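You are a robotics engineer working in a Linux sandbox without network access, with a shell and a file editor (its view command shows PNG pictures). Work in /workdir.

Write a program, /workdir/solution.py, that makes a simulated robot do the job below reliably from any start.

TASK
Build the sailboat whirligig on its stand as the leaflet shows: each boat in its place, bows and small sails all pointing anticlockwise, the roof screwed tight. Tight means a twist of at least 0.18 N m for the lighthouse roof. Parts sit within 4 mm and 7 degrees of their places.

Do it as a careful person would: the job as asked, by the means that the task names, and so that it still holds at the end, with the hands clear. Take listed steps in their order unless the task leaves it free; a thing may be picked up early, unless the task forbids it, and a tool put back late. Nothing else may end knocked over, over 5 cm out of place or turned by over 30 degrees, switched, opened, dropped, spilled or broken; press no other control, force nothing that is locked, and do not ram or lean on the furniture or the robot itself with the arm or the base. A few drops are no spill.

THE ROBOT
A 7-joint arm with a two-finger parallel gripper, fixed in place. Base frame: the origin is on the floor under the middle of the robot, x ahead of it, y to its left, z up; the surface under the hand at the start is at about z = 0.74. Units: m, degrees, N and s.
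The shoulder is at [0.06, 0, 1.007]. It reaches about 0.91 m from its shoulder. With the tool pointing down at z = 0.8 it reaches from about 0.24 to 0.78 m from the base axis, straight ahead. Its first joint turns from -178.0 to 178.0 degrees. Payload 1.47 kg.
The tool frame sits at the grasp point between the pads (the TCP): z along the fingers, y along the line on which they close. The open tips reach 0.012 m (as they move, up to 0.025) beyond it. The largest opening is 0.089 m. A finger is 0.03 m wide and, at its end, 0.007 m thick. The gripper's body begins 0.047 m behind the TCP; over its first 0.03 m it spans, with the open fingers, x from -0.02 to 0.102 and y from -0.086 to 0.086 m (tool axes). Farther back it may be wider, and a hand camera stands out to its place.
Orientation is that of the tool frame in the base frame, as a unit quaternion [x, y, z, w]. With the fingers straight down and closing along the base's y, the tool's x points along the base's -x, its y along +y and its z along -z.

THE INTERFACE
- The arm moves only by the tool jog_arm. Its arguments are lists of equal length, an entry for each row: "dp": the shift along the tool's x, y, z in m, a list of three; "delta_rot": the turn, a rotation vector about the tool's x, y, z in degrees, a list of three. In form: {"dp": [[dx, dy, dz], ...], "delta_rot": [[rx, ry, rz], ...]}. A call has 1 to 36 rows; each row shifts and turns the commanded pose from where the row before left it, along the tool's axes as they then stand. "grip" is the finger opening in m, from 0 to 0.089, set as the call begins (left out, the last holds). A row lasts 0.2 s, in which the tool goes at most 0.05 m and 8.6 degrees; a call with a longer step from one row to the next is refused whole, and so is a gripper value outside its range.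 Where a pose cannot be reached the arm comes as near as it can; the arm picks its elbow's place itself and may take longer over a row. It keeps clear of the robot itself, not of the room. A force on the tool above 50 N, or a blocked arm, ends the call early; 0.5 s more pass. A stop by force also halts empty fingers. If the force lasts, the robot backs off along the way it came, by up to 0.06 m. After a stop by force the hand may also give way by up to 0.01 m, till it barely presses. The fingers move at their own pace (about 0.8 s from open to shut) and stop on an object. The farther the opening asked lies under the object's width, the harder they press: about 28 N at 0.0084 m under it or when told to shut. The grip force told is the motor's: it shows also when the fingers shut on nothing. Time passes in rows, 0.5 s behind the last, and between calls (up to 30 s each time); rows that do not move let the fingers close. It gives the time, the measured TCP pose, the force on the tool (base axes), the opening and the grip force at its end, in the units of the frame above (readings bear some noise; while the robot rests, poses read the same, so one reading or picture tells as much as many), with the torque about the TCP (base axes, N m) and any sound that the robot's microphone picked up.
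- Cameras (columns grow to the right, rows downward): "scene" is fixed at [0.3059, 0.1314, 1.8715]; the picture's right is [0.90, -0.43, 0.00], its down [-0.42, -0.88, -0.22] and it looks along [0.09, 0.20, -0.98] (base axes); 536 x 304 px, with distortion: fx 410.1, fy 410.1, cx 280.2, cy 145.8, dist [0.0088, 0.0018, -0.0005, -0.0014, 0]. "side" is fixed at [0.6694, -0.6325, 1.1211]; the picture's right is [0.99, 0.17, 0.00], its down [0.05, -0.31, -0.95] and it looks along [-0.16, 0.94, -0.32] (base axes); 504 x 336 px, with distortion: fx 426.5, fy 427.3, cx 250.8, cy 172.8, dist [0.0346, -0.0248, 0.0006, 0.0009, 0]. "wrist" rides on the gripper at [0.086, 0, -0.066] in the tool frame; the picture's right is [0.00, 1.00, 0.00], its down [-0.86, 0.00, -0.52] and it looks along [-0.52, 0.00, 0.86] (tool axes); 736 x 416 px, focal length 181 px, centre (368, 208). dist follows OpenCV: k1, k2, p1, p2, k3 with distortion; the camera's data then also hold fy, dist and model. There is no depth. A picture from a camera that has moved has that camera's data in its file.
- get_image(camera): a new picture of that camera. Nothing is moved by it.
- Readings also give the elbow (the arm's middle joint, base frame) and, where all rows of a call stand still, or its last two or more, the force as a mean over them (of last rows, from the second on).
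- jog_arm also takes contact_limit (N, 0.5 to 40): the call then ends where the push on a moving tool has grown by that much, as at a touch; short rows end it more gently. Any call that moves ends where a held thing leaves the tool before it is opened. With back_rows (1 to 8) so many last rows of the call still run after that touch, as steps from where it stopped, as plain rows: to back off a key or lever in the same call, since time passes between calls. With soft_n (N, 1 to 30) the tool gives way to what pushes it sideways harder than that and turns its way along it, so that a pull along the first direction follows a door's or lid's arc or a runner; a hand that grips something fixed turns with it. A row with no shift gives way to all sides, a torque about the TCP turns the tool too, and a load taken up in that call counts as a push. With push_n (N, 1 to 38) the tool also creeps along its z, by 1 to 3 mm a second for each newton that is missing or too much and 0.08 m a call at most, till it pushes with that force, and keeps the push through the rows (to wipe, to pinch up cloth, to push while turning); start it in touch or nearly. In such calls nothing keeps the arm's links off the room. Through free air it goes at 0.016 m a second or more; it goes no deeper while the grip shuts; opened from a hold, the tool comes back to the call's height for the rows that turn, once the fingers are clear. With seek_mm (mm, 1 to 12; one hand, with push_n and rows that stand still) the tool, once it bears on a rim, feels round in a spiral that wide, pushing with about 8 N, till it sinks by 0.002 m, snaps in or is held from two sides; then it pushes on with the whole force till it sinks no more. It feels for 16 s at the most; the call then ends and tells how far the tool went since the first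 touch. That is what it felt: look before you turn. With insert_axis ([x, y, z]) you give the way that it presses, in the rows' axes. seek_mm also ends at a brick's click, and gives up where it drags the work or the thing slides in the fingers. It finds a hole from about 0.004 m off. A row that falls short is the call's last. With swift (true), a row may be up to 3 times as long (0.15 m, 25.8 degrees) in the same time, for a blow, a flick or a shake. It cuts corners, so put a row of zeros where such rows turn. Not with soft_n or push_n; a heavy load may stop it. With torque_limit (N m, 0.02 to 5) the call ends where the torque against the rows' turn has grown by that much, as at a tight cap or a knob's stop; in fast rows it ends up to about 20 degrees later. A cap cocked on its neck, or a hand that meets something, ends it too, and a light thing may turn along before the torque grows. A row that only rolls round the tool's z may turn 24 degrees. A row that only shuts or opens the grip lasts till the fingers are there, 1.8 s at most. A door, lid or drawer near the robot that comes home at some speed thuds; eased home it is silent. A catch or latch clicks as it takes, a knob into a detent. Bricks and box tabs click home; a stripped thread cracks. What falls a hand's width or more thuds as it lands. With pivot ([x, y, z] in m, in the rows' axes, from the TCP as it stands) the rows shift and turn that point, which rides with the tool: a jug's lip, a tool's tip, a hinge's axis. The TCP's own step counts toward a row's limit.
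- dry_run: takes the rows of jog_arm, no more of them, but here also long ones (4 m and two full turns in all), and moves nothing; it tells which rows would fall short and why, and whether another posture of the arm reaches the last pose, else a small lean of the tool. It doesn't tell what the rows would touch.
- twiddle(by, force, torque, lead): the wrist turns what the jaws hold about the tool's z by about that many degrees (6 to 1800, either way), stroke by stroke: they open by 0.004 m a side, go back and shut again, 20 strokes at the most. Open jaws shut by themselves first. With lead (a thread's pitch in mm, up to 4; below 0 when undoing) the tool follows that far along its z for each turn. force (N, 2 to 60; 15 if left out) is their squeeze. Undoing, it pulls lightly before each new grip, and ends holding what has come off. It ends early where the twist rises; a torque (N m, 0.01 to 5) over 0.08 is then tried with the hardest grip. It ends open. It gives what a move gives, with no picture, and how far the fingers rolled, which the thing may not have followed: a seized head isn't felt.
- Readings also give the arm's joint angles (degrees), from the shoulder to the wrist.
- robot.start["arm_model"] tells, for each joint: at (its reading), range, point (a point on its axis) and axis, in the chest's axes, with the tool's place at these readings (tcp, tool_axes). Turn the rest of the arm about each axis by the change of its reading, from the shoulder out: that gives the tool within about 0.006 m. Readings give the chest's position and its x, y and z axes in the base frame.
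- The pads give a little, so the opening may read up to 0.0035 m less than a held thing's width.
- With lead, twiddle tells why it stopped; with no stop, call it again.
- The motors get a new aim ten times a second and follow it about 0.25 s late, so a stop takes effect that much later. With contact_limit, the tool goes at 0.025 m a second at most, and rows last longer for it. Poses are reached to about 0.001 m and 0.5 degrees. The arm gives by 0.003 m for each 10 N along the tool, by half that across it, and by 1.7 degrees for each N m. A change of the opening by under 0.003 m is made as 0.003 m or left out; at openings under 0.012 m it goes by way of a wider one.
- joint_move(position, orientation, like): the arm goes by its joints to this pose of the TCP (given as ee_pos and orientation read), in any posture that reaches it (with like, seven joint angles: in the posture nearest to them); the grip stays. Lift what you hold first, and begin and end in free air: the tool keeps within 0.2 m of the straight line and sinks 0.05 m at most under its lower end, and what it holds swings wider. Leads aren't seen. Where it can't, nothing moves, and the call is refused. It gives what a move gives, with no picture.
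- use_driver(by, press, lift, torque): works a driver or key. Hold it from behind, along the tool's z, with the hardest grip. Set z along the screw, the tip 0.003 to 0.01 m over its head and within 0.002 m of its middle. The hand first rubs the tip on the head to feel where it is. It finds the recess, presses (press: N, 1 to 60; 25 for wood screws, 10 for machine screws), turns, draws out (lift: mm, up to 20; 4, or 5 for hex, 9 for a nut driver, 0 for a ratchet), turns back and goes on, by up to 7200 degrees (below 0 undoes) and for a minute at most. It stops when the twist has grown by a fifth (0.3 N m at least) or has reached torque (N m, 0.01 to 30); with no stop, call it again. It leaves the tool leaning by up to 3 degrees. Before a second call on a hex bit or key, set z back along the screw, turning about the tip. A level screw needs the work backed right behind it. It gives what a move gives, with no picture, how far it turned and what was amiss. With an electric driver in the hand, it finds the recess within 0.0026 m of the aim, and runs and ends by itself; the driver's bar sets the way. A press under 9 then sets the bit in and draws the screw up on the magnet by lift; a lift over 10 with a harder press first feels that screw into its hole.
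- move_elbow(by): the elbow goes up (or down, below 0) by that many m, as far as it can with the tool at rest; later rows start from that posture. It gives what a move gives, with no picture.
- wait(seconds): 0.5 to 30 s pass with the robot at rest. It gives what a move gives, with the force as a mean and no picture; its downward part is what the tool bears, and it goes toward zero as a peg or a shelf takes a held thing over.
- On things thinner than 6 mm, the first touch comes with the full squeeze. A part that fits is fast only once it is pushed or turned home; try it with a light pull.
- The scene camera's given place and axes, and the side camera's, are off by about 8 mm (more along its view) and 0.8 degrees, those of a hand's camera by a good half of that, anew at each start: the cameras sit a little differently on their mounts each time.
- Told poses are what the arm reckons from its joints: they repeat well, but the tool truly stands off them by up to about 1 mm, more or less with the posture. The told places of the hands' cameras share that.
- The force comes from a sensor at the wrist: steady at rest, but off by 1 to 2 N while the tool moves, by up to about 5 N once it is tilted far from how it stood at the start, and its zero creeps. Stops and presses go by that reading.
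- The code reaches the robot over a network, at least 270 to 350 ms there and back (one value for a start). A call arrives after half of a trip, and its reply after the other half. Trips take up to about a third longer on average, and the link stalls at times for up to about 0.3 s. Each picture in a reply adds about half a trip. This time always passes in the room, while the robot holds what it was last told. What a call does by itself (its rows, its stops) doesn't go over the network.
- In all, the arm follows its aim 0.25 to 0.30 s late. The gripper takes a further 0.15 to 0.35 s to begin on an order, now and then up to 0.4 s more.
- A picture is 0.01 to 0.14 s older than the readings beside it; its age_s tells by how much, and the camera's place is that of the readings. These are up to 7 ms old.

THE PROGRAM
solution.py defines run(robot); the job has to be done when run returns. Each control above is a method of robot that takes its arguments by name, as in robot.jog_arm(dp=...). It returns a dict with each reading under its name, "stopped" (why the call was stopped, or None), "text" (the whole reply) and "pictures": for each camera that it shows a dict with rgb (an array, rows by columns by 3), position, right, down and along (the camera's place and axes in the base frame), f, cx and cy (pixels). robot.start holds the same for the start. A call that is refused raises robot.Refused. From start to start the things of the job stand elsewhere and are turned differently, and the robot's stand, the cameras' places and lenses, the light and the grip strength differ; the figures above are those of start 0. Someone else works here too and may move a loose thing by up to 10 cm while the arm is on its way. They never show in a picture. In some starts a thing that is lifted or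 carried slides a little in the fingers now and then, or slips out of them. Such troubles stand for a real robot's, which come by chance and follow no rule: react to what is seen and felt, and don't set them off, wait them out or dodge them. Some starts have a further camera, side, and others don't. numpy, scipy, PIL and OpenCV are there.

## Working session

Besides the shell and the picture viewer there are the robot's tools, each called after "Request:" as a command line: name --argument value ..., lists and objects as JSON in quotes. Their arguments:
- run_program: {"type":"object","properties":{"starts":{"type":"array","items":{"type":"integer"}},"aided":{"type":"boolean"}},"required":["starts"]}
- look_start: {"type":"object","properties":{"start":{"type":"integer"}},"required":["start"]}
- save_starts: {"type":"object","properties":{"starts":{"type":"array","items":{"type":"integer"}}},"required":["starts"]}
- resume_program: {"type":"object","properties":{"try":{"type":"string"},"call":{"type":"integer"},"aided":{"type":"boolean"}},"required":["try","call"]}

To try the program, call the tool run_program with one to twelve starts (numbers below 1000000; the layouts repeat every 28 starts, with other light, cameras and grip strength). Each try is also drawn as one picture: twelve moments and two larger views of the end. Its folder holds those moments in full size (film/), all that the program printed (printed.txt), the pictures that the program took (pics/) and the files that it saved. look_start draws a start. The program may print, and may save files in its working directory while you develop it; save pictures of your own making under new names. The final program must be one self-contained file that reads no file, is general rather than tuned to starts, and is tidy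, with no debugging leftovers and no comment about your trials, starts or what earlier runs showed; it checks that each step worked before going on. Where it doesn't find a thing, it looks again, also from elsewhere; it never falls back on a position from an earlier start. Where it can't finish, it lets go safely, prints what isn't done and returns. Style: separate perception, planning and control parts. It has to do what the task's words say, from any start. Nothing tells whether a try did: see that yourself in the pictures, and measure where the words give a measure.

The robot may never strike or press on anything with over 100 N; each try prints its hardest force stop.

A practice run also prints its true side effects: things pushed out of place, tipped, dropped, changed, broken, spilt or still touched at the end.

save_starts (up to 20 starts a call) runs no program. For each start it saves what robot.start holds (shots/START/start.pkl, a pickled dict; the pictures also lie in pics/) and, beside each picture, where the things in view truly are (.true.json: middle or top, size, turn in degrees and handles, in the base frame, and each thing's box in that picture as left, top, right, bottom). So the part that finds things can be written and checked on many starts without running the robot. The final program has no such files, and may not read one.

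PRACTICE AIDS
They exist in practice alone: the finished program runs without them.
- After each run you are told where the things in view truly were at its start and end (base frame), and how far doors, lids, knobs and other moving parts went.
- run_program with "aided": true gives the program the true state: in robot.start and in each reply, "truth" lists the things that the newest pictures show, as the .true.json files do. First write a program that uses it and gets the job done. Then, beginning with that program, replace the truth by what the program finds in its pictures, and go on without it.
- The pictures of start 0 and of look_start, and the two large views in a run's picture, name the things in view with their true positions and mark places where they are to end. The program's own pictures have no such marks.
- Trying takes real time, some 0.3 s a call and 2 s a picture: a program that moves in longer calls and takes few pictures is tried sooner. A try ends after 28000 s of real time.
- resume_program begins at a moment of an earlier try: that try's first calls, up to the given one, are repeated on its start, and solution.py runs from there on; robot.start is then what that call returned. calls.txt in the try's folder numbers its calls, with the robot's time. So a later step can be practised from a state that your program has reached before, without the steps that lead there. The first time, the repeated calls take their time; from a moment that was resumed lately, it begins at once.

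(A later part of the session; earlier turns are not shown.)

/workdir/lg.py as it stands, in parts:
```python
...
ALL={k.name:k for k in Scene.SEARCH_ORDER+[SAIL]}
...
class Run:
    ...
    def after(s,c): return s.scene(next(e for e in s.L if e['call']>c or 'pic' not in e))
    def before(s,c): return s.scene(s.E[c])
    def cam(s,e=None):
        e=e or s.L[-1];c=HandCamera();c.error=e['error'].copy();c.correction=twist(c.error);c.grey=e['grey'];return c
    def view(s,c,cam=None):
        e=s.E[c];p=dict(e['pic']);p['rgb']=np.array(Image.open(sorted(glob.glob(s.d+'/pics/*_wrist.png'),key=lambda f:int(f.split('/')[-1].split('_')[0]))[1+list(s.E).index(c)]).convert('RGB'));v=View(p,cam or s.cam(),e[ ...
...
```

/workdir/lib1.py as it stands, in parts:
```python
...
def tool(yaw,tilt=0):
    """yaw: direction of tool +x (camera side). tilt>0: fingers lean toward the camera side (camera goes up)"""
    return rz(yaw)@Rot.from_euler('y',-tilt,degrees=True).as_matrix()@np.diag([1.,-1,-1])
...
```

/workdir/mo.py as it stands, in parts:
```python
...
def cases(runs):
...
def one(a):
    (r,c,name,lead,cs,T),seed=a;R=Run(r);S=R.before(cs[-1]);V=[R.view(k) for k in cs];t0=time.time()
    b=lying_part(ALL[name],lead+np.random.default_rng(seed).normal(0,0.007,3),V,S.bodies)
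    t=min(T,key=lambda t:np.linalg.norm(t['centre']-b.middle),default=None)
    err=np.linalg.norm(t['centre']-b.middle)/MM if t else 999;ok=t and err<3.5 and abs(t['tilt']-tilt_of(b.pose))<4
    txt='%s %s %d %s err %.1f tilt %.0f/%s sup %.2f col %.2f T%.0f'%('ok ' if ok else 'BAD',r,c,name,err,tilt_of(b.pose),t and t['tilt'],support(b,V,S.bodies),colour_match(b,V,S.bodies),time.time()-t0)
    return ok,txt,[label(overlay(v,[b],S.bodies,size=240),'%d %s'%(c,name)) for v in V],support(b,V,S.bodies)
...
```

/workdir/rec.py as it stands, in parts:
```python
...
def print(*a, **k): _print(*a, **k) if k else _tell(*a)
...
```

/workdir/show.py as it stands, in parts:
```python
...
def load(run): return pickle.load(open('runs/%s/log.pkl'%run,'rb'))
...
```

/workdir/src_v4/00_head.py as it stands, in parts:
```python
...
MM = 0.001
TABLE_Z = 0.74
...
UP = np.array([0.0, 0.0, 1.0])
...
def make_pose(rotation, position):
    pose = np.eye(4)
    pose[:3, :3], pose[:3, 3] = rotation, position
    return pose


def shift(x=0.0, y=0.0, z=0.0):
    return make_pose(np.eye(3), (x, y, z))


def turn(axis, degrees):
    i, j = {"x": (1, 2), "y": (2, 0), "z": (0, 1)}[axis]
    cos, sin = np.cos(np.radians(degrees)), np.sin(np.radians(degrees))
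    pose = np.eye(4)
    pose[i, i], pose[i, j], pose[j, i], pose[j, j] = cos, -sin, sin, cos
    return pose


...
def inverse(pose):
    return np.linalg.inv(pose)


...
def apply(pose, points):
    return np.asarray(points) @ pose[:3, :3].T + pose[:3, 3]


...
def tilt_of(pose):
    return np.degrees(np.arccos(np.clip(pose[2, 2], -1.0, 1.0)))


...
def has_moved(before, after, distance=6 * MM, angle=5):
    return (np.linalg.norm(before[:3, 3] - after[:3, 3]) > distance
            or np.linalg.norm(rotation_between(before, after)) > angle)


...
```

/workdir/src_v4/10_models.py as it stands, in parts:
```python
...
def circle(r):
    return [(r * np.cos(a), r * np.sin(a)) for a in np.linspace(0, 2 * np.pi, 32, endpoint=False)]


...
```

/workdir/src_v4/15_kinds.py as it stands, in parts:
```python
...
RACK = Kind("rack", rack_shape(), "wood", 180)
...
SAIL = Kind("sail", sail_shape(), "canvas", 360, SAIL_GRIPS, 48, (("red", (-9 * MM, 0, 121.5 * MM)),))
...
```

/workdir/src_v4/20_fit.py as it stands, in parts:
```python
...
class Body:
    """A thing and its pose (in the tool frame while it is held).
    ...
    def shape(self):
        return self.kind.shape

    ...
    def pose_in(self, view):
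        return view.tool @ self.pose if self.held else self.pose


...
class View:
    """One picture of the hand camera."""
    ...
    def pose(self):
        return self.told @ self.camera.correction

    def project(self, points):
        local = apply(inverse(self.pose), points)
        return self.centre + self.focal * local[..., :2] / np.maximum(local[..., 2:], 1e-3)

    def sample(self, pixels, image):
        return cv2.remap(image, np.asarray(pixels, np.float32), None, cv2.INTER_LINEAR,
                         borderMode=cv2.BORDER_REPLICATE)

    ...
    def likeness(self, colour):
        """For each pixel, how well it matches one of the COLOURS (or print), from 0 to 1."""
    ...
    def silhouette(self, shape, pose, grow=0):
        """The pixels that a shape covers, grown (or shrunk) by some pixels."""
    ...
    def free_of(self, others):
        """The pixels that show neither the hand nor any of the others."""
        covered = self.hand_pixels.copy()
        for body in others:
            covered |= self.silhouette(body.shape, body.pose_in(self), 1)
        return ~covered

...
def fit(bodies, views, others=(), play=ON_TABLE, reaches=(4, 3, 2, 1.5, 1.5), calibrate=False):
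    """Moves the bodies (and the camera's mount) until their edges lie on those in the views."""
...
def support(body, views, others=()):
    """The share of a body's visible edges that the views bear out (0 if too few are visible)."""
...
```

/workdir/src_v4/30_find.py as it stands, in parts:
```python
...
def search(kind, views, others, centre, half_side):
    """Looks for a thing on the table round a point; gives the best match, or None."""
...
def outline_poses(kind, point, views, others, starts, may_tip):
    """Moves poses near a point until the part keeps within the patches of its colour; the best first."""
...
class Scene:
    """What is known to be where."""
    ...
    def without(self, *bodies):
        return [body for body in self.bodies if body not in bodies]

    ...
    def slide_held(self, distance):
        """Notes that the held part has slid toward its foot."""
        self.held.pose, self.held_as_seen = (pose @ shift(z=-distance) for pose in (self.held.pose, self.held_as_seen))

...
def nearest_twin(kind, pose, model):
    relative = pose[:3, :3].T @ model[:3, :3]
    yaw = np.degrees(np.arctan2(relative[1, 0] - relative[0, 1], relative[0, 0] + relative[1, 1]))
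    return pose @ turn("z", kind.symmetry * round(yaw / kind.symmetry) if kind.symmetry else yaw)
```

View /workdir/v/a.png

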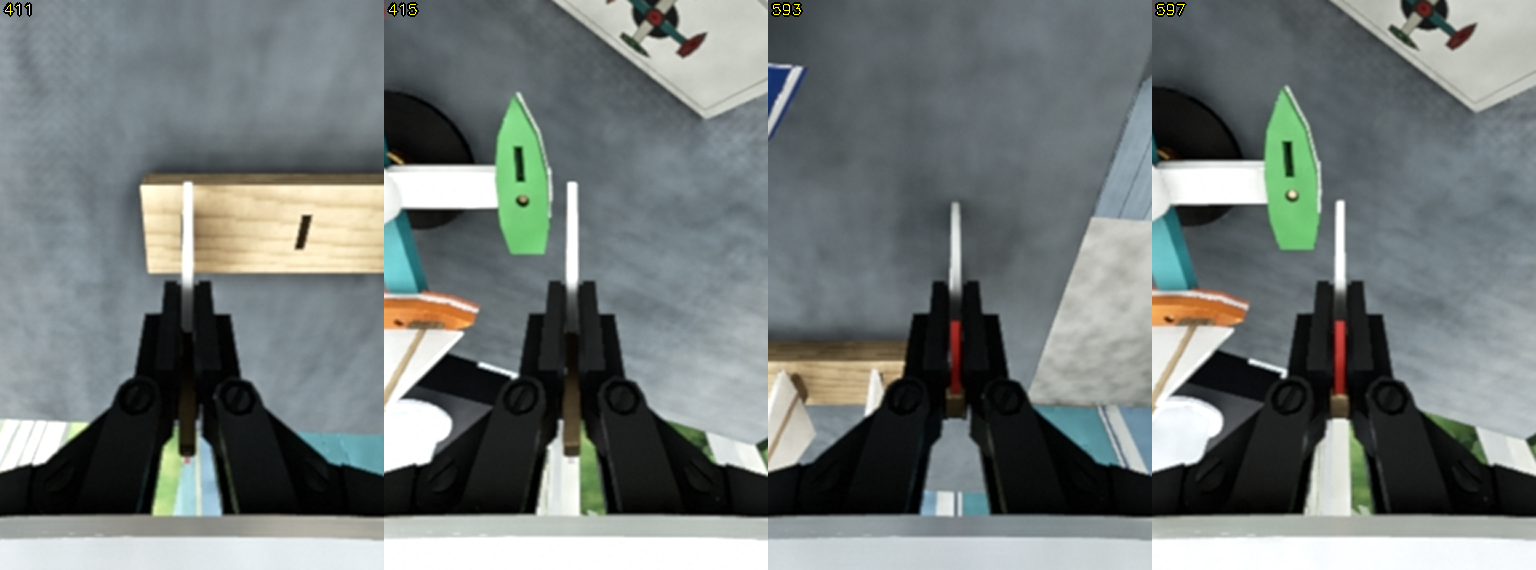

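```bash
cd /workdir && cat > hs.py <<'E'
from lg import *
from multiprocessing import Pool
def lateral(play):
    def f(self, view):
        fit([self.held], [view], self.bodies, play, reaches=(3, 2, 1.5))
        return support(Body(SAIL, self.held_as_seen, held=True), [view], self.without(self.held))
    return f
V=[Scene.sight_held,lateral((0,0,0,3,1,0)),lateral((0,0,0,1,1,0)),lateral((0,0,0,0,1,0)),lateral((1,0,0,0,1,0)),lambda s,v:1]
def go(r):
    try: R=Run(r)
    except Exception: return []
    out=[];last=0
    for c,e in R.E.items():
        if 'line_up' not in e['stack'] or not e['truth']: last=0;continue
        last+=1
        if last>1: continue
        v=R.view(c,R.cam(e));res=[]
        for f in V:
            S=R.before(c);h=S.held
            if not h or h.kind is not SAIL or abs(h.pose[1,1])<0.9: break
            p=apply(v.tool@h.pose,h.shape.middle);t=min(e['truth'],key=lambda t:np.linalg.norm(t['centre']-p))
            if 'sail' not in t['name'] or t['tilt']>20: break
            slide=p[2]-t['centre'][2];S.slide_held(slide)
            ok=f(S,v);p=apply(v.tool@h.pose,h.shape.middle)
            res.append(np.r_[(t['centre']-p)@(v.tool@h.pose)[:3,:3]/MM,tilt_of(v.tool@h.pose)-t['tilt'],ok,slide/MM])
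        if res: out.append((r,c,res))
    return out
if __name__=='__main__':
    runs=[d.split('/')[-1] for d in sorted(glob.glob('runs/02[2-8]*'))]
    with Pool(2) as p: A=sum(p.map(go,runs,1),[])
    E=np.array([a[2] for a in A]);print(len(A),'rms\n',np.sqrt((E**2).mean(0)).round(2),'\nmax\n',abs(E).max(0).round(1), 'min ok',np.sort(E[:,1,4])[:5])
    for a in A:
        if np.abs(np.array(a[2])[:,:4]).max()>2 or abs(a[2][0][5])>2.5: print(a[:2],*[x[:4].round(1) for x in a[2][:4:1]],a[2][1][4:].round(2))
E
export OMP_NUM_THREADS=1 OPENBLAS_NUM_THREADS=1; timeout 550 python3 hs.py 2>&1 | cut -c1-220 | head -50
cat > t1.py <<'E'
from lg import *
R=Run('028_start45');cs=[c for c in R.E if 438<c<=447];print(cs)
S=R.before(cs[-1]);good=[b for b in R.after(420).bodies if b.kind is SAIL and not b.joint][0]
ims=[]
for c in cs[-4:]:
    v=R.view(c);px=v.project(good.middle).astype(int);x0,y0=np.maximum(px-100,0)
    a=v.rgb[y0:y0+200,x0:x0+200,::-1];l=np.dstack([v.likeness('canvas'),v.likeness('wood'),v.likeness('red')])[y0:y0+200,x0:x0+200]*255
    ims.append(cv2.resize(np.vstack([a,l.astype(np.uint8)]),(380,760)))
cv2.imwrite('v/a.png',np.hstack(ims))
E
python3 t1.py; grep -n "RACK_TOP\|def rack_shape" -A0 src/*.py | head; sed -n '/^def rack_shape/,/^def /p' src/10_models.py
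```

```text
49 rms
 [[1.19 0.69 1.8  3.28 1.   4.72]
 [1.14 0.7  0.13 0.67 0.8  4.72]
 [0.91 0.7  0.11 0.67 0.8  4.72]
 [0.93 0.7  0.   0.67 0.8  4.72]
 [0.93 0.69 0.01 0.69 0.8  4.72]
 [0.93 0.54 0.   0.67 1.   4.72]] 
max
 [[ 3.2  1.5  9.5 16.9  1.  31.4]
 [ 3.2  1.5  0.6  2.8  0.9 31.4]
 [ 2.9  1.5  0.6  2.8  0.9 31.4]
 [ 3.1  1.5  0.   2.8  0.9 31.4]
 [ 3.1  1.5  0.   2.6  0.9 31.4]
 [ 3.1  1.4  0.   2.8  1.  31.4]] min ok [0.6274 0.666  0.6757 0.6804 0.6941]
('022_start18', 390) [-2.3  0.5  0.   0.3] [-2.3  0.5  0.   0.3] [-1.9  0.5  0.   0.3] [-1.5  0.5  0.   0.3] [ 0.77 -0.32]
('022_start18', 471) [-1.7 -0.4  0.   0.3] [-1.7 -0.4  0.   0.3] [-2.  -0.4  0.   0.3] [-3.1 -0.4  0.   0.3] [ 0.87 -0.75]
('022_start6', 526) [-0.1 -0.3  0.  -2.8] [-0.1 -0.3  0.  -2.8] [-0.2 -0.3  0.  -2.8] [-0.6 -0.3  0.  -2.8] [0.9 5.5]
('024_start25', 920) [ 1.5 -0.6 -0.  -1.9] [ 1.5 -0.6 -0.  -1.9] [-0.1 -0.6  0.  -1.9] [-0.  -0.6 -0.  -1.9] [0.8 3. ]
('025_start34', 649) [ 3.2 -1.5 -0.  -1.8] [ 3.2 -1.5 -0.  -1.8] [ 1.9 -1.5 -0.  -1.8] [ 1.6 -1.5 -0.  -1.8] [ 0.68 31.42]
('025_start34', 812) [ 3.1 -1.2 -0.3 -0.8] [ 3.1 -1.2 -0.3 -0.8] [ 2.9 -1.2 -0.3 -0.8] [ 2.4 -1.1 -0.  -0.8] [0.77 2.18]
('025_start34', 983) [-0.6  1.3 -0.  -1.9] [-0.6  1.3 -0.  -1.9] [-0.7  1.3 -0.  -1.9] [-1.1  1.3 -0.  -1.9] [0.85 7.23]
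('028_start42', 415) [-2.3  0.8 -9.5 16.9] [-1.5  1.1 -0.   0.3] [-0.3  1.1 -0.   0.3] [ 0.1  1.2 -0.   0.3] [ 0.69 -0.52]
('028_start42', 767) [-1.8  0.6 -8.2 14.8] [-0.2  0.8 -0.   0.1] [-0.2  0.8  0.   0.1] [-0.2  0.8 -0.   0.1] [ 0.75 -0.33]
('028_start47', 632) [-2.4  1.   0.   0.2] [-2.4  1.   0.   0.2] [-0.8  1.   0.   0.2] [-0.9  1.   0.   0.2] [ 0.78 -0.77]
[440, 442, 444, 447]
src/10_models.py:155:RACK_TOP = TABLE_Z + 20 * MM
--
src/10_models.py:211:def rack_shape():
--
src/45_plan.py:267:            sail = Body(SAIL, rack.pose @ upright(x, 0, RACK_TOP - TABLE_Z, yaw) @ rest)
--
src/60_job.py:200:        spot, level = self.planner.perch(self.width) if body.kind is SAIL else None, RACK_TOP
def rack_shape():
    shape = Shape().prism(rectangle(-130, 130, 30), 0, 20).loop(rectangle(-130, 130, 30), 20, spacing=5)
    for x in SLOT_PLACES:
        shape.loop(rectangle(x - 3.1, x + 3.1, 12.2), 20, weight=0.5)
    return shape


def leaflet_shape():
```

View /workdir/v/a.png

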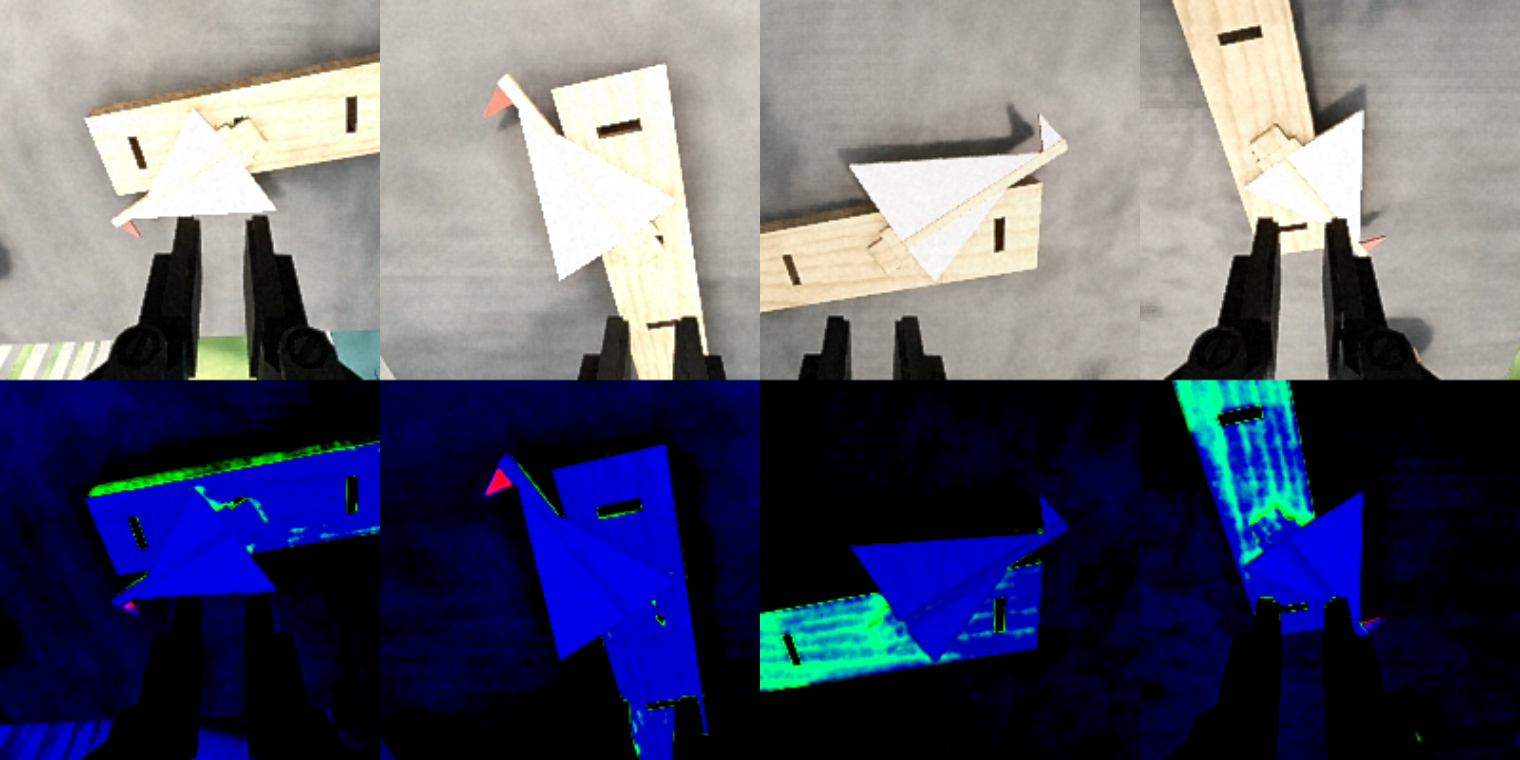

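```bash
cd /workdir && cat tb.py; echo ------; cat mo.py; sed -n 1,110p src/10_models.py
```

```text
from lg import *
from multiprocessing import Pool
def one(r):
    R=Run(r);cs=[c for c,e in R.E.items() if 'get_bearings' in e['stack'] and 'survey' in e['stack']]
    c=[c for c,e in R.E.items() if 'get_bearings' in e['stack']][-1];S=R.after(c);V=[R.view(c) for c in cs]
    S.map_table(V)
    area=Map(V,S.bodies,*S.WORKSPACE,5*MM);im=area.blend(0,lambda v:v.image)[...,2::-1].clip(0,255).astype(np.uint8).copy()
    f=lambda P:((np.array(P)[:,:2]-area.places[0,0])/area.cell).astype(np.int32)
    cv2.polylines(im,[f(S.table)],True,(0,0,255))
    if hasattr(S,'ground'): cv2.polylines(im,[f(S.ground)],True,(0,255,0))
    for p in f(S.clutter.reshape(-1,3)): im[p[1],p[0]]=(255,0,255)
    return label(im,r)
if __name__=='__main__':
    runs=sys.argv[1:] or [os.path.basename(d) for d in sorted(glob.glob('runs/02[45]*'))]
    with Pool(2) as p: cv2.imwrite('v/a.png',mont(p.map(one,runs),5))
------
"""benchmark of lying_part on logged study views: python3 mo.py [seed] [filter...]"""
from lg import *
import re,time
from multiprocessing import Pool
def cases(runs):
    Q=[]
    for r in runs:
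        R=Run(r);seen=[]
        for l in open(R.d+'/trace.txt'):
            m=re.match(r'\s*(\d+) .*dropped (.*?) \((\[.*?\])',l)
            if m: c=int(m[1]);cs=[k for k in R.E if k>c][:4];name=m[2];lead=np.array(eval(m[3]))
            else:
                m=re.match(r'\s*(\d+) .*made out (.*?) lead \[(.*?)\]',l)
                if not m: continue
                c=int(m[1]);cs=[k for k in R.E if k<=c][-4:];name=m[2];lead=np.array(m[3].split(),float)
            if name=='roof': continue
            T=[t for k in cs for t in R.E[k]['truth'] or () if all(w in t['name'].split() for w in name.split())]
            known=[apply(p,ALL[n].shape.middle) for n,p,h,j in R.E[cs[-1]]['bodies'] if n==name]
            T=[t for t in T if all(np.linalg.norm(t['centre']-k)>0.02 for k in known) and np.linalg.norm(t['centre']-lead)<0.12]
            if radius(lead)>0.85: continue
            if T and min(t['tilt'] for t in T)<5 and 'black' not in name: continue
            key=(name,tuple(t['tilt']//5 for t in T[:1]))
            if seen.count(key)>=3: continue
            seen.append(key);Q.append((r,c,name,lead,cs,T))
    return Q
def one(a):
    (r,c,name,lead,cs,T),seed=a;R=Run(r);S=R.before(cs[-1]);V=[R.view(k) for k in cs];t0=time.time()
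    b=lying_part(ALL[name],lead+np.random.default_rng(seed).normal(0,0.007,3),V,S.bodies)
    t=min(T,key=lambda t:np.linalg.norm(t['centre']-b.middle),default=None)
    err=np.linalg.norm(t['centre']-b.middle)/MM if t else 999;ok=t and err<3.5 and abs(t['tilt']-tilt_of(b.pose))<4
    txt='%s %s %d %s err %.1f tilt %.0f/%s sup %.2f col %.2f T%.0f'%('ok ' if ok else 'BAD',r,c,name,err,tilt_of(b.pose),t and t['tilt'],support(b,V,S.bodies),colour_match(b,V,S.bodies),time.time()-t0)
    return ok,txt,[label(overlay(v,[b],S.bodies,size=240),'%d %s'%(c,name)) for v in V],support(b,V,S.bodies)
if __name__=='__main__':
    runs=[os.path.basename(os.path.dirname(f)) for f in sorted(glob.glob('runs/*/trace.txt')) if re.search('made out|dropped',open(f).read()) and os.path.basename(os.path.dirname(f))[:3] not in ('022','023')]
    Q=cases(runs);seed=int(sys.argv[1])
    if sys.argv[2:]: Q=[q for q in Q if any(a in (str(q[1]),q[2],q[0][:3]) for a in sys.argv[2:])]
    ims=[];n=0
    with Pool(2) as p:
        for ok,txt,im,s in p.imap(one,[(q,seed) for q in Q]):
            n+=bool(ok)
            if not ok or s<0.72 or len(Q)<10: print(txt,flush=True)
            if not ok or len(Q)<5: ims+=im
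    print(n,'of',len(Q))
    if ims: cv2.imwrite('v/a.png',mont(ims[:24],4))


# ======================================================================================
# Models of the kit and of the hand (dimensions in millimetres)
# ======================================================================================

class Shape:
    """A rigid thing: the edges a camera sees, convex solids, and points on its surface.

    underside is a shape with further edges, which count only for a camera that isn't well above.
    """

    def __init__(self, underside=None):
        self.underside = underside
        self.points = np.zeros((0, 3))
        self.tangents = np.zeros((0, 3))
        self.weights = np.zeros(0)
        self.cones = []
        self.solids = []
        self.corners = []

    def _add(self, points, tangents, weight):
        self.points = np.vstack([self.points, points * MM])
        self.tangents = np.vstack([self.tangents, tangents])
        self.weights = np.append(self.weights, np.full(len(points), weight))

    def line(self, corners, weight=1.0, spacing=3.0):
        corners = np.array(corners, float)
        for start, end in zip(corners, corners[1:]):
            count = max(1, round(np.linalg.norm(end - start) / spacing))
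            along = (np.arange(count)[:, None] + 1.0) / (count + 1)
            self._add(start + along * (end - start), np.tile(unit(end - start), (count, 1)), weight)
        return self

    def loop(self, outline, z, weight=1.0, spacing=3.0):
        return self.line([(x, y, z) for x, y in outline + outline[:1]], weight, spacing)

    def ring(self, r, z, x=0.0, weight=1.0):
        angle = np.linspace(0, 2 * np.pi, int(np.clip(2 * r, 16, 80)), endpoint=False)
        cos, sin, zero = np.cos(angle), np.sin(angle), 0 * angle
        self._add(np.c_[x + r * cos, r * sin, z + zero], np.c_[-sin, cos, zero], weight)
        return self

    def solid(self, corners):
        corners = np.array(corners, float) * MM
        planes = np.unique(ConvexHull(corners).equations.round(7), axis=0)
        self.solids.append(planes)
        self.corners.append(corners)
        return self

    def prism(self, outline, bottom, top):
        return self.solid([(x, y, z) for x, y in outline for z in (bottom, top)])

    def cone(self, r0, z0, r1, z1, x=0.0, weight=1.0):
        """A truncated cone; its outline in a picture depends on where the camera is."""
        self.cones.append((np.array([x, 0, z0]) * MM, np.array([r0, r1, z1 - z0]) * MM, weight))
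        angle = np.linspace(0, 2 * np.pi, 24 if r0 > 6 else 8, endpoint=False)
        return self.solid([(x + r * np.cos(a), r * np.sin(a), z)
                           for r, z in ((r0, z0), (r1, z1)) for a in angle])

    def join(self, other, pose):
        """Adds another shape, which stands upright at a pose."""
        self._add(apply(pose, other.points) / MM, other.tangents @ pose[:3, :3].T, other.weights)
        self.cones += [(apply(pose, foot), sizes, weight) for foot, sizes, weight in other.cones]
        self.solids += [planes @ inverse(pose) for planes in other.solids]
        self.corners += [apply(pose, corners) for corners in other.corners]

    @cached_property
    def boxes(self):
        """The low and the high corner of a box round each solid."""
        return np.array([(corners.min(0), corners.max(0)) for corners in self.corners])

    @cached_property
    def middle(self):
        return (self.boxes[:, 0].min(0) + self.boxes[:, 1].max(0)) / 2

    @cached_property
    def extent(self):
        return np.linalg.norm(np.vstack(self.corners) - self.middle, axis=1).max()

    @cached_property
    def skin(self):
        """Points on the surface, some millimetres apart."""
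        points, spacing = list(self.corners), max(5 * MM, self.extent / 20)
        for planes, (low, high) in zip(self.solids, self.boxes):
            counts = np.ceil((high - low) / spacing).astype(int) + 1
            grid = np.stack(np.meshgrid(*map(np.linspace, low, high, counts)), -1).reshape(-1, 3)
            depth = (grid @ planes[:, :3].T + planes[:, 3]).max(1)
            points.append(grid[(depth < 0.3 * MM) & (depth > -0.8 * spacing)])
        return np.vstack(points)

    def bottom(self, pose):
        """The height of the shape's lowest point at a pose."""
        return apply(pose, np.vstack(self.corners))[:, 2].min()

    def distance(self, pose, points, far=0.04):
        """About how far the nearest of the points lies from the shape at a pose; far at most."""
        local = apply(inverse(pose), points)
        local = local[np.linalg.norm(local - self.middle, axis=1) < self.extent + far]
        return min((local @ planes[:, :3].T + planes[:, 3]).max(1).min(initial=far) for planes in self.solids)

    def edges_from(self, eye):
        """Edge points, their directions and weights, for a camera at eye (own frame)."""
        found = [(self.points, self.tangents, self.weights)]
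        if self.underside and eye[2] < 0.04:
            found.append(self.underside.edges_from(eye))
        for foot, (r0, r1, height), weight in self.cones:
            x, y, z = eye - foot
            cosine = (r0 + (r1 - r0) * z / height) / max(np.hypot(x, y), 1e-6)
            if abs(cosine) > 0.97:
```

```bash
cd /workdir && cat > mo2.py <<'E'
"""benchmark of lying_part variants on logged study views"""
from mo import *
import mo, dv
def cd(lo):
    def colour_distance(self, colour, others):
        own = (self.likeness(colour) > 0.3) & ~self.hand_pixels
        for body in others:
            own &= ~self.silhouette(body.shape, body.pose_in(self), 2) | (self.likeness(body.kind.colour) < 0.1)
        distance = cv2.distanceTransform(np.uint8(~own), cv2.DIST_L2, 3)
        return np.where(self.free_of(others), 6 * np.log1p(distance / 6), np.clip(distance, lo, 5)).astype(np.float32)
    return colour_distance
def job(a):
    q,lo,seed=a;View.colour_distance=cd(lo);ok,txt,im,s=one((q,seed));return ok,txt
if __name__=='__main__':
    runs=[os.path.basename(os.path.dirname(f)) for f in sorted(glob.glob('runs/*/trace.txt')) if re.search('made out|dropped',open(f).read()) and os.path.basename(os.path.dirname(f))[:3] not in ('022','023')]
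    Q=cases(runs);Q=[q for q in Q if any(a in (str(q[1]),q[2],q[0][:3],q[0]) for a in sys.argv[2:])];print(len(Q),flush=True)
    with Pool(2) as p:
        for lo in eval(sys.argv[1]):
            A=p.map(job,[(q,lo,0) for q in Q],1);print('lo',lo,sum(bool(a[0]) for a in A),'of',len(A))
            for ok,txt in A:
                if not ok: print('  ',txt,flush=True)
E
export OMP_NUM_THREADS=1 OPENBLAS_NUM_THREADS=1; timeout 570 python3 mo2.py "(0,2,3.5)" 028_start45 028_start42 027 2>&1 | cut -c1-200 | head -50
```

```text
12
lo 0 8 of 12
   BAD 028_start42 944 sail err 999.0 tilt 31/None sup 0.24 col 0.31 T25
   BAD 028_start45 408 sail err 36.9 tilt 94/90 sup 0.25 col 0.63 T20
   BAD 028_start45 447 sail err 25.9 tilt 101/90 sup 0.26 col 0.61 T25
   BAD 028_start45 521 sail err 999.0 tilt 0/None sup 0.34 col 0.23 T20
lo 2 9 of 12
   BAD 028_start42 944 sail err 999.0 tilt 25/None sup 0.24 col 0.31 T29
   BAD 028_start45 447 sail err 35.2 tilt 62/90 sup 0.28 col 0.53 T31
   BAD 028_start45 521 sail err 999.0 tilt 33/None sup 0.37 col 0.24 T32
lo 3.5 9 of 12
   BAD 028_start42 944 sail err 999.0 tilt 61/None sup 0.21 col 0.32 T19
   BAD 028_start45 447 sail err 38.9 tilt 35/90 sup 0.27 col 0.43 T17
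   BAD 028_start45 521 sail err 999.0 tilt 92/None sup 0.39 col 0.21 T18
```

```bash
cd /workdir && cat > mk_cases.py <<'E'
"""collects study views with the pose that the program found and the truth bears out"""
from lg import *
import re
Q=[]
for f in sorted(glob.glob('runs/*/trace.txt')):
    r=os.path.basename(os.path.dirname(f));txt=open(f).read()
    if 'made out' not in txt or r[:3] in ('022','023'): continue
    try: R=Run(r)
    except Exception: continue
    poses=[(n,p) for e in R.L for n,p,h,j in e['bodies'] if not h and not j and tilt_of(p)>5]
    seen=[]
    for m in re.finditer(r'^\s*(\d+) .*made out (.*?) lead \[(.*?)\]',txt,re.M):
        c=int(m[1]);cs=[k for k in R.E if k<=c][-4:];name=m[2];lead=np.array(m[3].split(),float)
        if name=='roof': continue
        T=[t for k in cs for t in R.E[k]['truth'] or () if all(w in t['name'].split() for w in name.split()) and np.linalg.norm(t['centre']-lead)<0.07 and t['tilt']>5]
        known=[apply(p,ALL[n].shape.middle) for n,p,h,j in R.E[cs[-1]]['bodies'] if n==name]
        T=[t for t in T if all(np.linalg.norm(t['centre']-k)>0.02 for k in known)]
        if not T: continue
        P=[p for n,p in poses if n==name and np.linalg.norm(apply(p,ALL[n].shape.middle)-T[0]['centre'])<0.003 and abs(tilt_of(p)-T[0]['tilt'])<4]
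        key=(name,tuple(np.round(T[0]['centre'],2)))
        if P and seen.count(key)<(8 if r=='028_start45' else 1): seen.append(key);Q.append((r,cs,name,lead,P[-1]))
pickle.dump(Q,open('cases.pkl','wb'));print(len(Q),Counter(q[2] for q in Q))
E
export OMP_NUM_THREADS=1 OPENBLAS_NUM_THREADS=1; timeout 500 python3 mk_cases.py 2>&1 | tail -3
cat > mo3.py <<'E'
from lg import *
from multiprocessing import Pool
import time
def cd(lo,w):
    def colour_distance(self, colour, others):
        own = (self.likeness(colour) > 0.3) & ~self.hand_pixels
        for body in others:
            own &= ~self.silhouette(body.shape, body.pose_in(self), 2) | (self.likeness(body.kind.colour) < 0.1)
        distance = cv2.distanceTransform(np.uint8(~own), cv2.DIST_L2, 3)
        return np.where(self.free_of(others), 6 * np.log1p(distance / 6)+w*(1-cv2.GaussianBlur(self.likeness(colour),(0,0),1.5)), np.clip(distance, lo, 5)).astype(np.float32)
    return colour_distance
def job(a):
    (r,cs,name,lead,P),variants=a;R=Run(r);S=R.before(cs[-1]);views=[R.view(k) for k in cs];kind=ALL[name];out=[]
    for v in variants:
        View.colour_distance=cd(*v)
        sides = [turn("x", angle) for angle in (0, 180, 90, -90)] + [turn("y", angle) for angle in (90, -90)]
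        groups = [[turn("z", yaw) @ side for yaw in range(0, 360, 12)] for side in sides]
        starts = list(islice(outline_poses(kind, lead, views, S.bodies, sum(groups, []), True), 12))
        for group in groups: starts += islice(outline_poses(kind, lead, views, S.bodies, group, False), 3)
        C=np.vstack(kind.shape.corners)
        out.append(min(np.linalg.norm(apply(nearest_twin(kind,s,P),C)-apply(P,C),axis=1).mean() for s in starts)/MM)
    return out
if __name__=='__main__':
    Q=[q for q in pickle.load(open('cases.pkl','rb')) if len(sys.argv)<3 or any(a in (q[2],q[0]) for a in sys.argv[2:])];V=eval(sys.argv[1]);t0=time.time()
    with Pool(2) as p: A=np.array(p.map(job,[(q,V) for q in Q],1))
    for q,a in zip(Q,A):
        if a.max()>7: print(q[0],q[1][-1],q[2],round(tilt_of(q[4])),a.round(0))
    print(len(Q),'within 7 mm',(A<7).sum(0),'median',np.median(A,0).round(1),time.time()-t0)
E
timeout 400 python3 mo3.py "[(0,0),(1,0),(1,2),(2,3),(2,5)]" 028_start45 2>&1 | cut -c1-200 | tail -20
```

```text
67 Counter({'sail': 52, 'white arm': 10, 'green hull': 2, 'white tower piece': 2, 'blue hull': 1})
028_start45 408 sail 90 [31. 10. 49. 52. 55.]
028_start45 417 sail 90 [ 9.  8.  5. 38. 53.]
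028_start45 447 sail 90 [40. 39. 41. 45. 51.]
028_start45 485 sail 90 [48. 39. 51. 40. 52.]
028_start45 494 sail 90 [38. 36. 35. 38. 38.]
028_start45 503 sail 90 [54. 38. 36. 39. 39.]
028_start45 564 sail 90 [43. 40. 51. 50. 51.]
028_start45 573 sail 90 [54. 39. 40. 39. 54.]
8 within 7 mm [0 0 1 0 0] median [41.9 38.  40.1 39.6 51.6] 131.73837041854858
```

```bash
cd /workdir && cat > t1.py <<'E'
from lg import *
Q=[q for q in pickle.load(open('cases.pkl','rb')) if q[0]=='028_start45'];r,cs,name,lead,P=Q[2]
R=Run(r);S=R.before(cs[-1]);views=[R.view(k) for k in cs];kind=SAIL
sides = [turn("x", angle) for angle in (0, 180, 90, -90)] + [turn("y", angle) for angle in (90, -90)]
groups = [[turn("z", yaw) @ side for yaw in range(0, 360, 12)] for side in sides]
best=next(outline_poses(kind, lead, views, S.bodies, sum(groups, []), True))
random = np.random.default_rng(0);pts=0.92 * (random.choice(kind.shape.skin, 60) - kind.shape.middle)+kind.shape.middle
ims=[]
for v in views:
    F=v.colour_distance('canvas',S.bodies);G=v.colour_distance('red',S.bodies)
    print([ (v.sample(v.project(apply(p,pts))[None],F).mean().round(2), 0.1*v.sample(v.project(apply(p,[kind.marks[0][1]]))[None],G).mean().round(2), round(8*(apply(p,kind.shape.middle)[2]-TABLE_Z),2)) for p in (P,best)], v.camera.grey)
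    im=cv2.applyColorMap(np.uint8(np.clip(F*25,0,255)),cv2.COLORMAP_JET)
    for p,col in ((P,(255,255,255)),(best,(255,0,255))):
        for q in v.project(apply(p,pts)).astype(int): cv2.circle(im,tuple(q),1,col,-1)
    x0,y0=np.maximum(v.project(lead).astype(int)-100,0);ims.append(cv2.resize(im[y0:y0+200,x0:x0+200],(380,380)))
cv2.imwrite('v/a.png',np.hstack(ims))
E
export OMP_NUM_THREADS=1 OPENBLAS_NUM_THREADS=1; python3 t1.py
```

```text
[(np.float32(0.21), np.float32(0.0), np.float64(0.18)), (np.float32(0.05), np.float32(0.5), np.float64(0.07))] [155.1936 152.5286 146.4914]
[(np.float32(0.0), np.float32(0.0), np.float64(0.18)), (np.float32(0.15), np.float32(0.5), np.float64(0.07))] [155.1936 152.5286 146.4914]
[(np.float32(0.5), np.float32(52.159004), np.float64(0.18)), (np.float32(0.29), np.float32(0.5), np.float64(0.07))] [155.1936 152.5286 146.4914]
[(np.float32(1.15), np.float32(0.46100003), np.float64(0.18)), (np.float32(0.15), np.float32(0.5), np.float64(0.07))] [155.1936 152.5286 146.4914]
```

View /workdir/v/a.png

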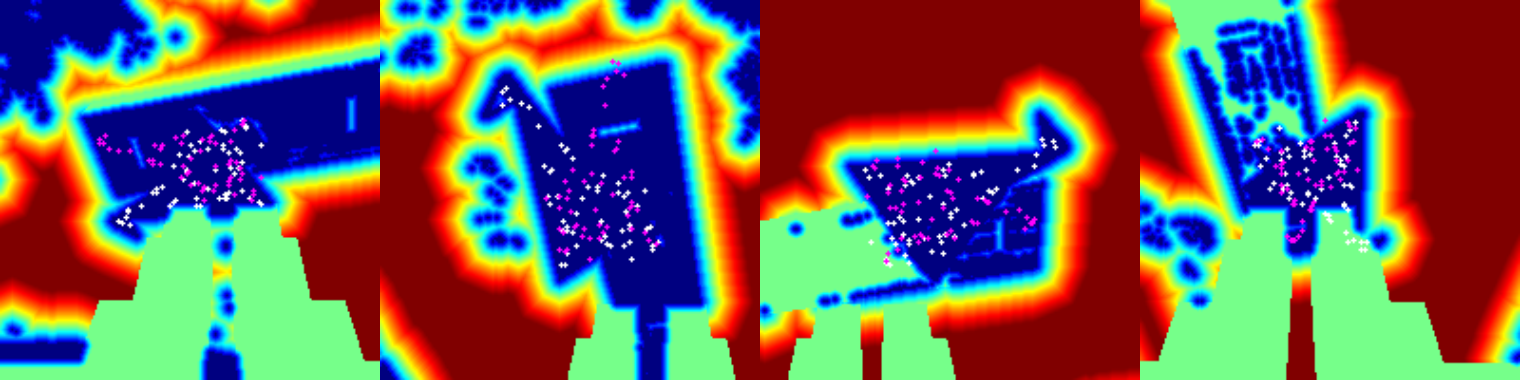

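```bash
cd /workdir && cat > mo3.py <<'E'
from lg import *
from multiprocessing import Pool
import time
def outline2(kind, point, views, others, starts, may_tip, cap, mw, sw):
    random = np.random.default_rng(0)
    spots = [0.92 * (random.choice(kind.shape.skin, 60) - kind.shape.middle)] + [[mark - kind.shape.middle] for _, mark in kind.marks]
    fields = [[view.colour_distance(kind.colour, others) for view in views]]
    fields += [[mw * np.minimum(view.colour_distance(colour, others), cap) for view in views] for colour, _ in kind.marks]
    solids = [other.shape.solids[0] @ inverse(other.pose) for other in others if other.kind is RACK]
    def score(rotations, middles):
        offsets = [np.einsum("nij,kj->nki", rotations.as_matrix(), points) for points in spots]
        middles = middles + np.maximum(TABLE_Z + MM - middles[:, 2] - offsets[0][..., 2].min(1), 0)[:, None] * UP
        outside = [view.sample(view.project(middles[:, None] + points), field).mean(1)
                   for points, row in zip(offsets, fields) for view, field in zip(views, row)]
        sunk = sum(np.maximum(-((middles[:, None] + offsets[0]) @ planes[:, :3].T + planes[:, 3]).max(2), 0).mean(1) for planes in solids)
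        return sum(outside) / len(views) + 8 * middles[:, 2] + sw * sunk, middles
    rotations = Rotation.from_matrix([start[:3, :3] for start in starts])
    costs, middles = score(rotations, np.tile(point, (len(starts), 1)))
    for spread in np.geomspace(1, 0.05, 200):
        steps = random.normal(0, spread, (len(costs), 6)) * (random.random((len(costs), 6)) < 0.5)
        turned = Rotation.from_rotvec(0.3 * steps[:, :3] * (may_tip, may_tip, 1)) * rotations
        trial, moved = score(turned, middles + 0.02 * steps[:, 3:])
        better = trial < costs
        costs[better], middles[better], rotations[better] = trial[better], moved[better], turned[better]
    poses = []
    for index in np.argsort(costs):
        pose = make_pose(rotations[index].as_matrix(), middles[index]) @ shift(*-kind.shape.middle)
        if all(has_moved(nearest_twin(kind, pose, other), other, 5 * MM, 10) for other in poses):
            poses.append(pose)
            yield pose
def cd(lo,hi):
    def colour_distance(self, colour, others):
        own = (self.likeness(colour) > 0.3) & ~self.hand_pixels
        for body in others:
            own &= ~self.silhouette(body.shape, body.pose_in(self), 2) | (self.likeness(body.kind.colour) < 0.1)
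        distance = cv2.distanceTransform(np.uint8(~own), cv2.DIST_L2, 3)
        return np.where(self.free_of(others), 6 * np.log1p(distance / 6), np.clip(distance, lo, hi)).astype(np.float32)
    return colour_distance
def job(a):
    (r,cs,name,lead,P),variants=a;R=Run(r);S=R.before(cs[-1]);views=[R.view(k) for k in cs];kind=ALL[name];out=[]
    for v in variants:
        View.colour_distance=cd(*v[:2])
        sides = [turn("x", angle) for angle in (0, 180, 90, -90)] + [turn("y", angle) for angle in (90, -90)]
        groups = [[turn("z", yaw) @ side for yaw in range(0, 360, 12)] for side in sides]
        starts = list(islice(outline2(kind, lead, views, S.bodies, sum(groups, []), True,*v[2:]), 12))
        for group in groups: starts += islice(outline2(kind, lead, views, S.bodies, group, False,*v[2:]), 3)
        C=np.vstack(kind.shape.corners)
        out.append(min(np.linalg.norm(apply(nearest_twin(kind,s,P),C)-apply(P,C),axis=1).mean() for s in starts)/MM)
    return out
if __name__=='__main__':
    Q=[q for q in pickle.load(open('cases.pkl','rb')) if len(sys.argv)<3 or any(a in (q[2],q[0]) for a in sys.argv[2:])];V=eval(sys.argv[1]);t0=time.time()
    with Pool(2) as p: A=np.array(p.map(job,[(q,V) for q in Q],1))
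    for q,a in zip(Q,A):
        if a.max()>9: print(q[0],q[1][-1],q[2],round(tilt_of(q[4])),a.round(0))
    print(len(Q),'within 7 mm',(A<7).sum(0),'within 12',(A<12).sum(0),'median',np.median(A,0).round(1),time.time()-t0)
E
export OMP_NUM_THREADS=1 OPENBLAS_NUM_THREADS=1; timeout 500 python3 mo3.py "[(0,5,8,.1,0),(0,5,8,.1,500),(0,5,8,.2,500),(1,5,8,.1,500),(1,3,6,.15,500),(0.5,2,6,.15,500)]" 028_start45 2>&1 | cut -c1-200 | tail -20
```

```text
028_start45 447 sail 90 [10.  6. 10.  6.  5.  2.]
028_start45 494 sail 90 [10.  4.  3.  3.  3.  2.]
028_start45 564 sail 90 [ 9.  3.  2.  3.  4. 13.]
8 within 7 mm [0 8 7 8 8 7] within 12 [8 8 8 8 8 7] median [8.5 4.1 3.1 2.7 2.9 2.9] 182.51404571533203
```

```bash
cd /workdir && export OMP_NUM_THREADS=1 OPENBLAS_NUM_THREADS=1; timeout 1500 python3 mo3.py "[(0,5,1e9,.1,0),(0,5,8,.1,500),(1,5,8,.1,500),(1,3,6,.15,500)]" 2>&1 | cut -c1-200 | tail -40
```

```text
Still running in the background as job /tmp/bash_jobs.1000/3e6c695d441b (pid 25407).
```

```bash
cat /tmp/bash_jobs.1000/3e6c695d441b/stdout | head -40
```

```text
024_start13 569 sail 107 [ 8. 10. 10.  5.]
024_start23 234 green hull 90 [27. 27. 27. 27.]
024_start23 364 white arm 90 [9. 9. 9. 9.]
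024_start23 480 white arm 90 [9. 9. 9. 9.]
024_start23 535 white arm 90 [10. 10. 10.  8.]
024_start23 621 white arm 90 [10. 10. 10.  8.]
024_start27 1085 sail 90 [11. 11. 11.  4.]
028_start45 408 sail 90 [31.  3.  1.  2.]
028_start45 447 sail 90 [40.  6.  6.  5.]
028_start45 485 sail 90 [48.  3.  1.  3.]
028_start45 494 sail 90 [38.  4.  3.  3.]
028_start45 503 sail 90 [54.  4.  2.  2.]
028_start45 564 sail 90 [43.  3.  3.  4.]
028_start45 573 sail 90 [54.  5.  2.  3.]
028_start47 562 sail 99 [ 8.  8. 12.  6.]
67 within 7 mm [42 50 51 54] within 12 [59 66 66 66] median [4.1 3.6 3.6 3.5] 917.41361951828
```

```bash
cd /workdir && for r in 027_start30 028_start39 028_start47 028_start42; do echo $r; awk '/seize sail/{p=($0 ~ /w 0.0[12]/)} p' runs/$r/trace.txt | grep "seize\|true held\| held \|gauge\|down taps\|set down" | cut -c1-190; done | head -70
```

```text
027_start30
 446 1315.8  seize sail True off [-0.  -0.6 -0.5] [0.1 0.2 0.1] bias [0.6 0.4 0.1] [-0.3 -0.5  0. ] w 0.0228 tilt 28 [ 31  21  12 131 -77  21 110]
 452 1341.1 set down
 470 1407.8  seize sail True off [-0.5 -1.6 -0.3] [ 0.3 -0.2 -0. ] bias [-0.1 -2.1  0.5] [ 1.7  0.  -0. ] w 0.026 tilt 42 [ 42  26  20 122 -54  66 148]
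 475 1422.1    true held wooden sail [ 0.7 -1.3 -0.4] 1
 477 1430.8  gauge 0.9
 478 1432.3  held True [-0.2 -1.1  0. ] [0. 0. 0.] free [-1.   0.4  0.9] [-0.6 -1.8  0. ] 0.77 [ 27  45   2  60  13 120  19]
 484 1445.0  down taps 3 [14.1 14.1  0.4] F [-0.5, -0.3, 0.5]
028_start39
 561 1514.5  seize sail True off [-0.7  1.  -0.9] [ 0.1 -0.2 -0. ] bias [-0.7  0.3  2.2] [0.1 4.  0. ] w 0.0231 tilt 1 [ 76  48  14  83 -14  51 -19]
 567 1535.6 set down
 587 1610.6  seize sail True off [-0.5 -0.6  1. ] [-0.  -0.1  0.1] bias [-0.2 -0.9  0.1] [ 0.4 -1.7  0. ] w 0.026 tilt 42 [103  63   1  54 -19 102 154]
 592 1625.6    true held wooden sail [-0.6 -1.  -0.1] 0
 594 1634.2  gauge -0.3
 595 1635.7  held True [ 0.2 -0.5  0. ] [0. 0. 0.] free [ 0.2  0.1 -0.5] [-0.1 -0.2 -0. ] 0.90 [ 74  49   3  56  25 115  37]
 597 1641.0  down taps 1 [0.4] F [0.3, 0.7, 1.4]
 675 1913.1  seize sail True off [-1.4  0.9 -0.1] [ 0.1 -0.   0.4] bias [-0.1  0.3 -0.2] [ 0.3 -0.2 -0. ] w 0.0231 tilt 35 [104  54   1  69  -7  91  -9]
 681 1934.7 set down
 700 2011.0  seize sail True off [ 0.1 -1.3 -0.1] [ 0.1  0.2 -0.1] bias [ 0.6 -1.8  0.1] [ 1.  -0.6 -0. ] w 0.026 tilt 42 [101  63   2  54 -19 102 155]
 705 2026.2    true held wooden sail [ 0.  -1.1 -0.4] 1
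 707 2035.2  gauge 0.3
 708 2036.7  held True [ 0.3 -1.   0. ] [0. 0. 0.] free [ 0.3 -0.1 -1.5] [ 0.4  2.  -0. ] 0.86 [ 74  50   3  55  26 116  37]
 716 2051.4  down taps 4 [12.5 13.1 14.   0.4] F [0.5, 0.4, 1.5]
 794 2320.1  seize sail True off [-1.6 -0.3 -1.2] [ 0.1  0.  -0.2] bias [ 1.2  0.3 -0.6] [ 1.   0.8 -0. ] w 0.026 tilt 1 [ 95  46   3  85  -4  49 -27]
 800 2338.0 set down
 818 2408.3  seize sail True off [-1.2  0.6 -0.1] [-0.4  0.1 -0. ] bias [ 0.8  0.8 -0.3] [-0.5 -0.1  0. ] w 0.026 tilt 42 [104  60  -1  58 -19  99 154]
 823 2423.8    true held wooden sail [ 0.2 -0.6 -0.1] 1
 825 2432.5  gauge 0.4
 826 2434.0  held True [-0.   0.5  0. ] [0. 0. 0.] free [-0.8  0.  -0.2] [-0.1 -0.8 -0. ] 0.84 [ 73  49   3  56  25 115  37]
 828 2439.3  down taps 1 [0.4] F [0.3, 0.4, 1.3]
028_start47
 412 1254.5  seize sail True off [ 0.1  0.6 -1. ] [ 0.1 -0.4  0.2] bias [-0.3  0.1 -0.1] [ 0.2 -0.7 -0. ] w 0.0228 tilt 35 [ 61  58   7  64 -27  88 -30]
 419 1286.1 set down
 437 1345.3  seize sail True off [-0.2 -0.2 -0.1] [-0.1 -0.   0. ] bias [ 0.5 -0.1 -0.2] [-0.1 -1.8  0. ] w 0.0261 tilt 42 [  15   46    9   91   58   36 -108]
 443 1366.0    true held wooden sail [ 0.5 -1.5 -0.1] 0
 445 1374.8  gauge 0.4
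 446 1376.3  held True [ 0.4 -0.2 -1.5] [-0.  0. -0.] free [-0.1 -0.1  0.2] [ 0.2  1.4 -0. ] 0.88 [ 47  13  18 117 -65  56 -66]
 448 1383.1  down taps 1 [0.8] F [0.9, -0.7, 1.2]
 572 1770.0  seize sail True off [ 0.  -0.4  0.6] [ 0.1  0.4 -0. ] bias [ 1.   0.5 -0.7] [-0.8 -0.2  0. ] w 0.0228 tilt 40 [  26   38    6  101   49   53 -158]
 580 1800.7 set down
 601 1872.4  seize sail True off [ 0.1  0.5 -0.4] [-0.1  0.2 -0.1] bias [0.1 0.6 0.2] [-0.3 -1.8 -0. ] w 0.0261 tilt 42 [  16   41   10   99   62   32 -111]
 607 1893.2    true held wooden sail [-4.7 -2.5 -0.5] 7
 609 1902.6  gauge -4.2
 610 1904.3  held True [-4.7 -2.8  5.2] [ 1.9 -1.4  0. ] free [ 0.1 -0.2 -0.2] [ 0.2  0.5 -0. ] 0.86 [ 47  14  19 116 -66  57 -65]
 612 1908.9    true held wooden sail [ 2.3 -1.7 -1.6] 6
 614 1917.9  gauge 0.5
 615 1919.5  held True [-0.3 -0.2  0. ] [0. 0. 0.] free [-0.5 -0.7 -0.3] [ 0.5 -0.5 -0. ] 0.85 [ 45  12  19 118 -66  54 -65]
 617 1927.1  down taps 1 [0.8] F [0.1, -0.7, 1.2]
028_start42
1069 2808.4  seize sail True off [ 0.6  0.7 -0.7] [-0.4  0.3 -0.5] bias [-1.8  0.7  0.7] [0.5 0.1 0. ] w 0.023 tilt 1 [-24   2   5 154   0  24  66]
1077 2836.4 set down
1098 2915.2  seize sail True off [-1.   0.3 -0.3] [0.1 0.1 0.1] bias [ 0.7  0.6 -0.8] [-0.5  1.4  0. ] w 0.0259 tilt 42 [ 66  67  -1  47 -27  98 139]
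1103 2930.1    true held wooden sail [0.2 0.3 0. ] 0
1105 2945.0  gauge 0.5
1106 2946.5  held True [-0.4  0.6  0. ] [0. 0. 0.] free [ 0.   0.8 -0.9] [-0.6  1.6 -0. ] 0.81 [-16  38  -2  65  36 111  48]
1108 2955.1  down taps 1 [0.6] F [1.4, 0.0, 2.3]
```

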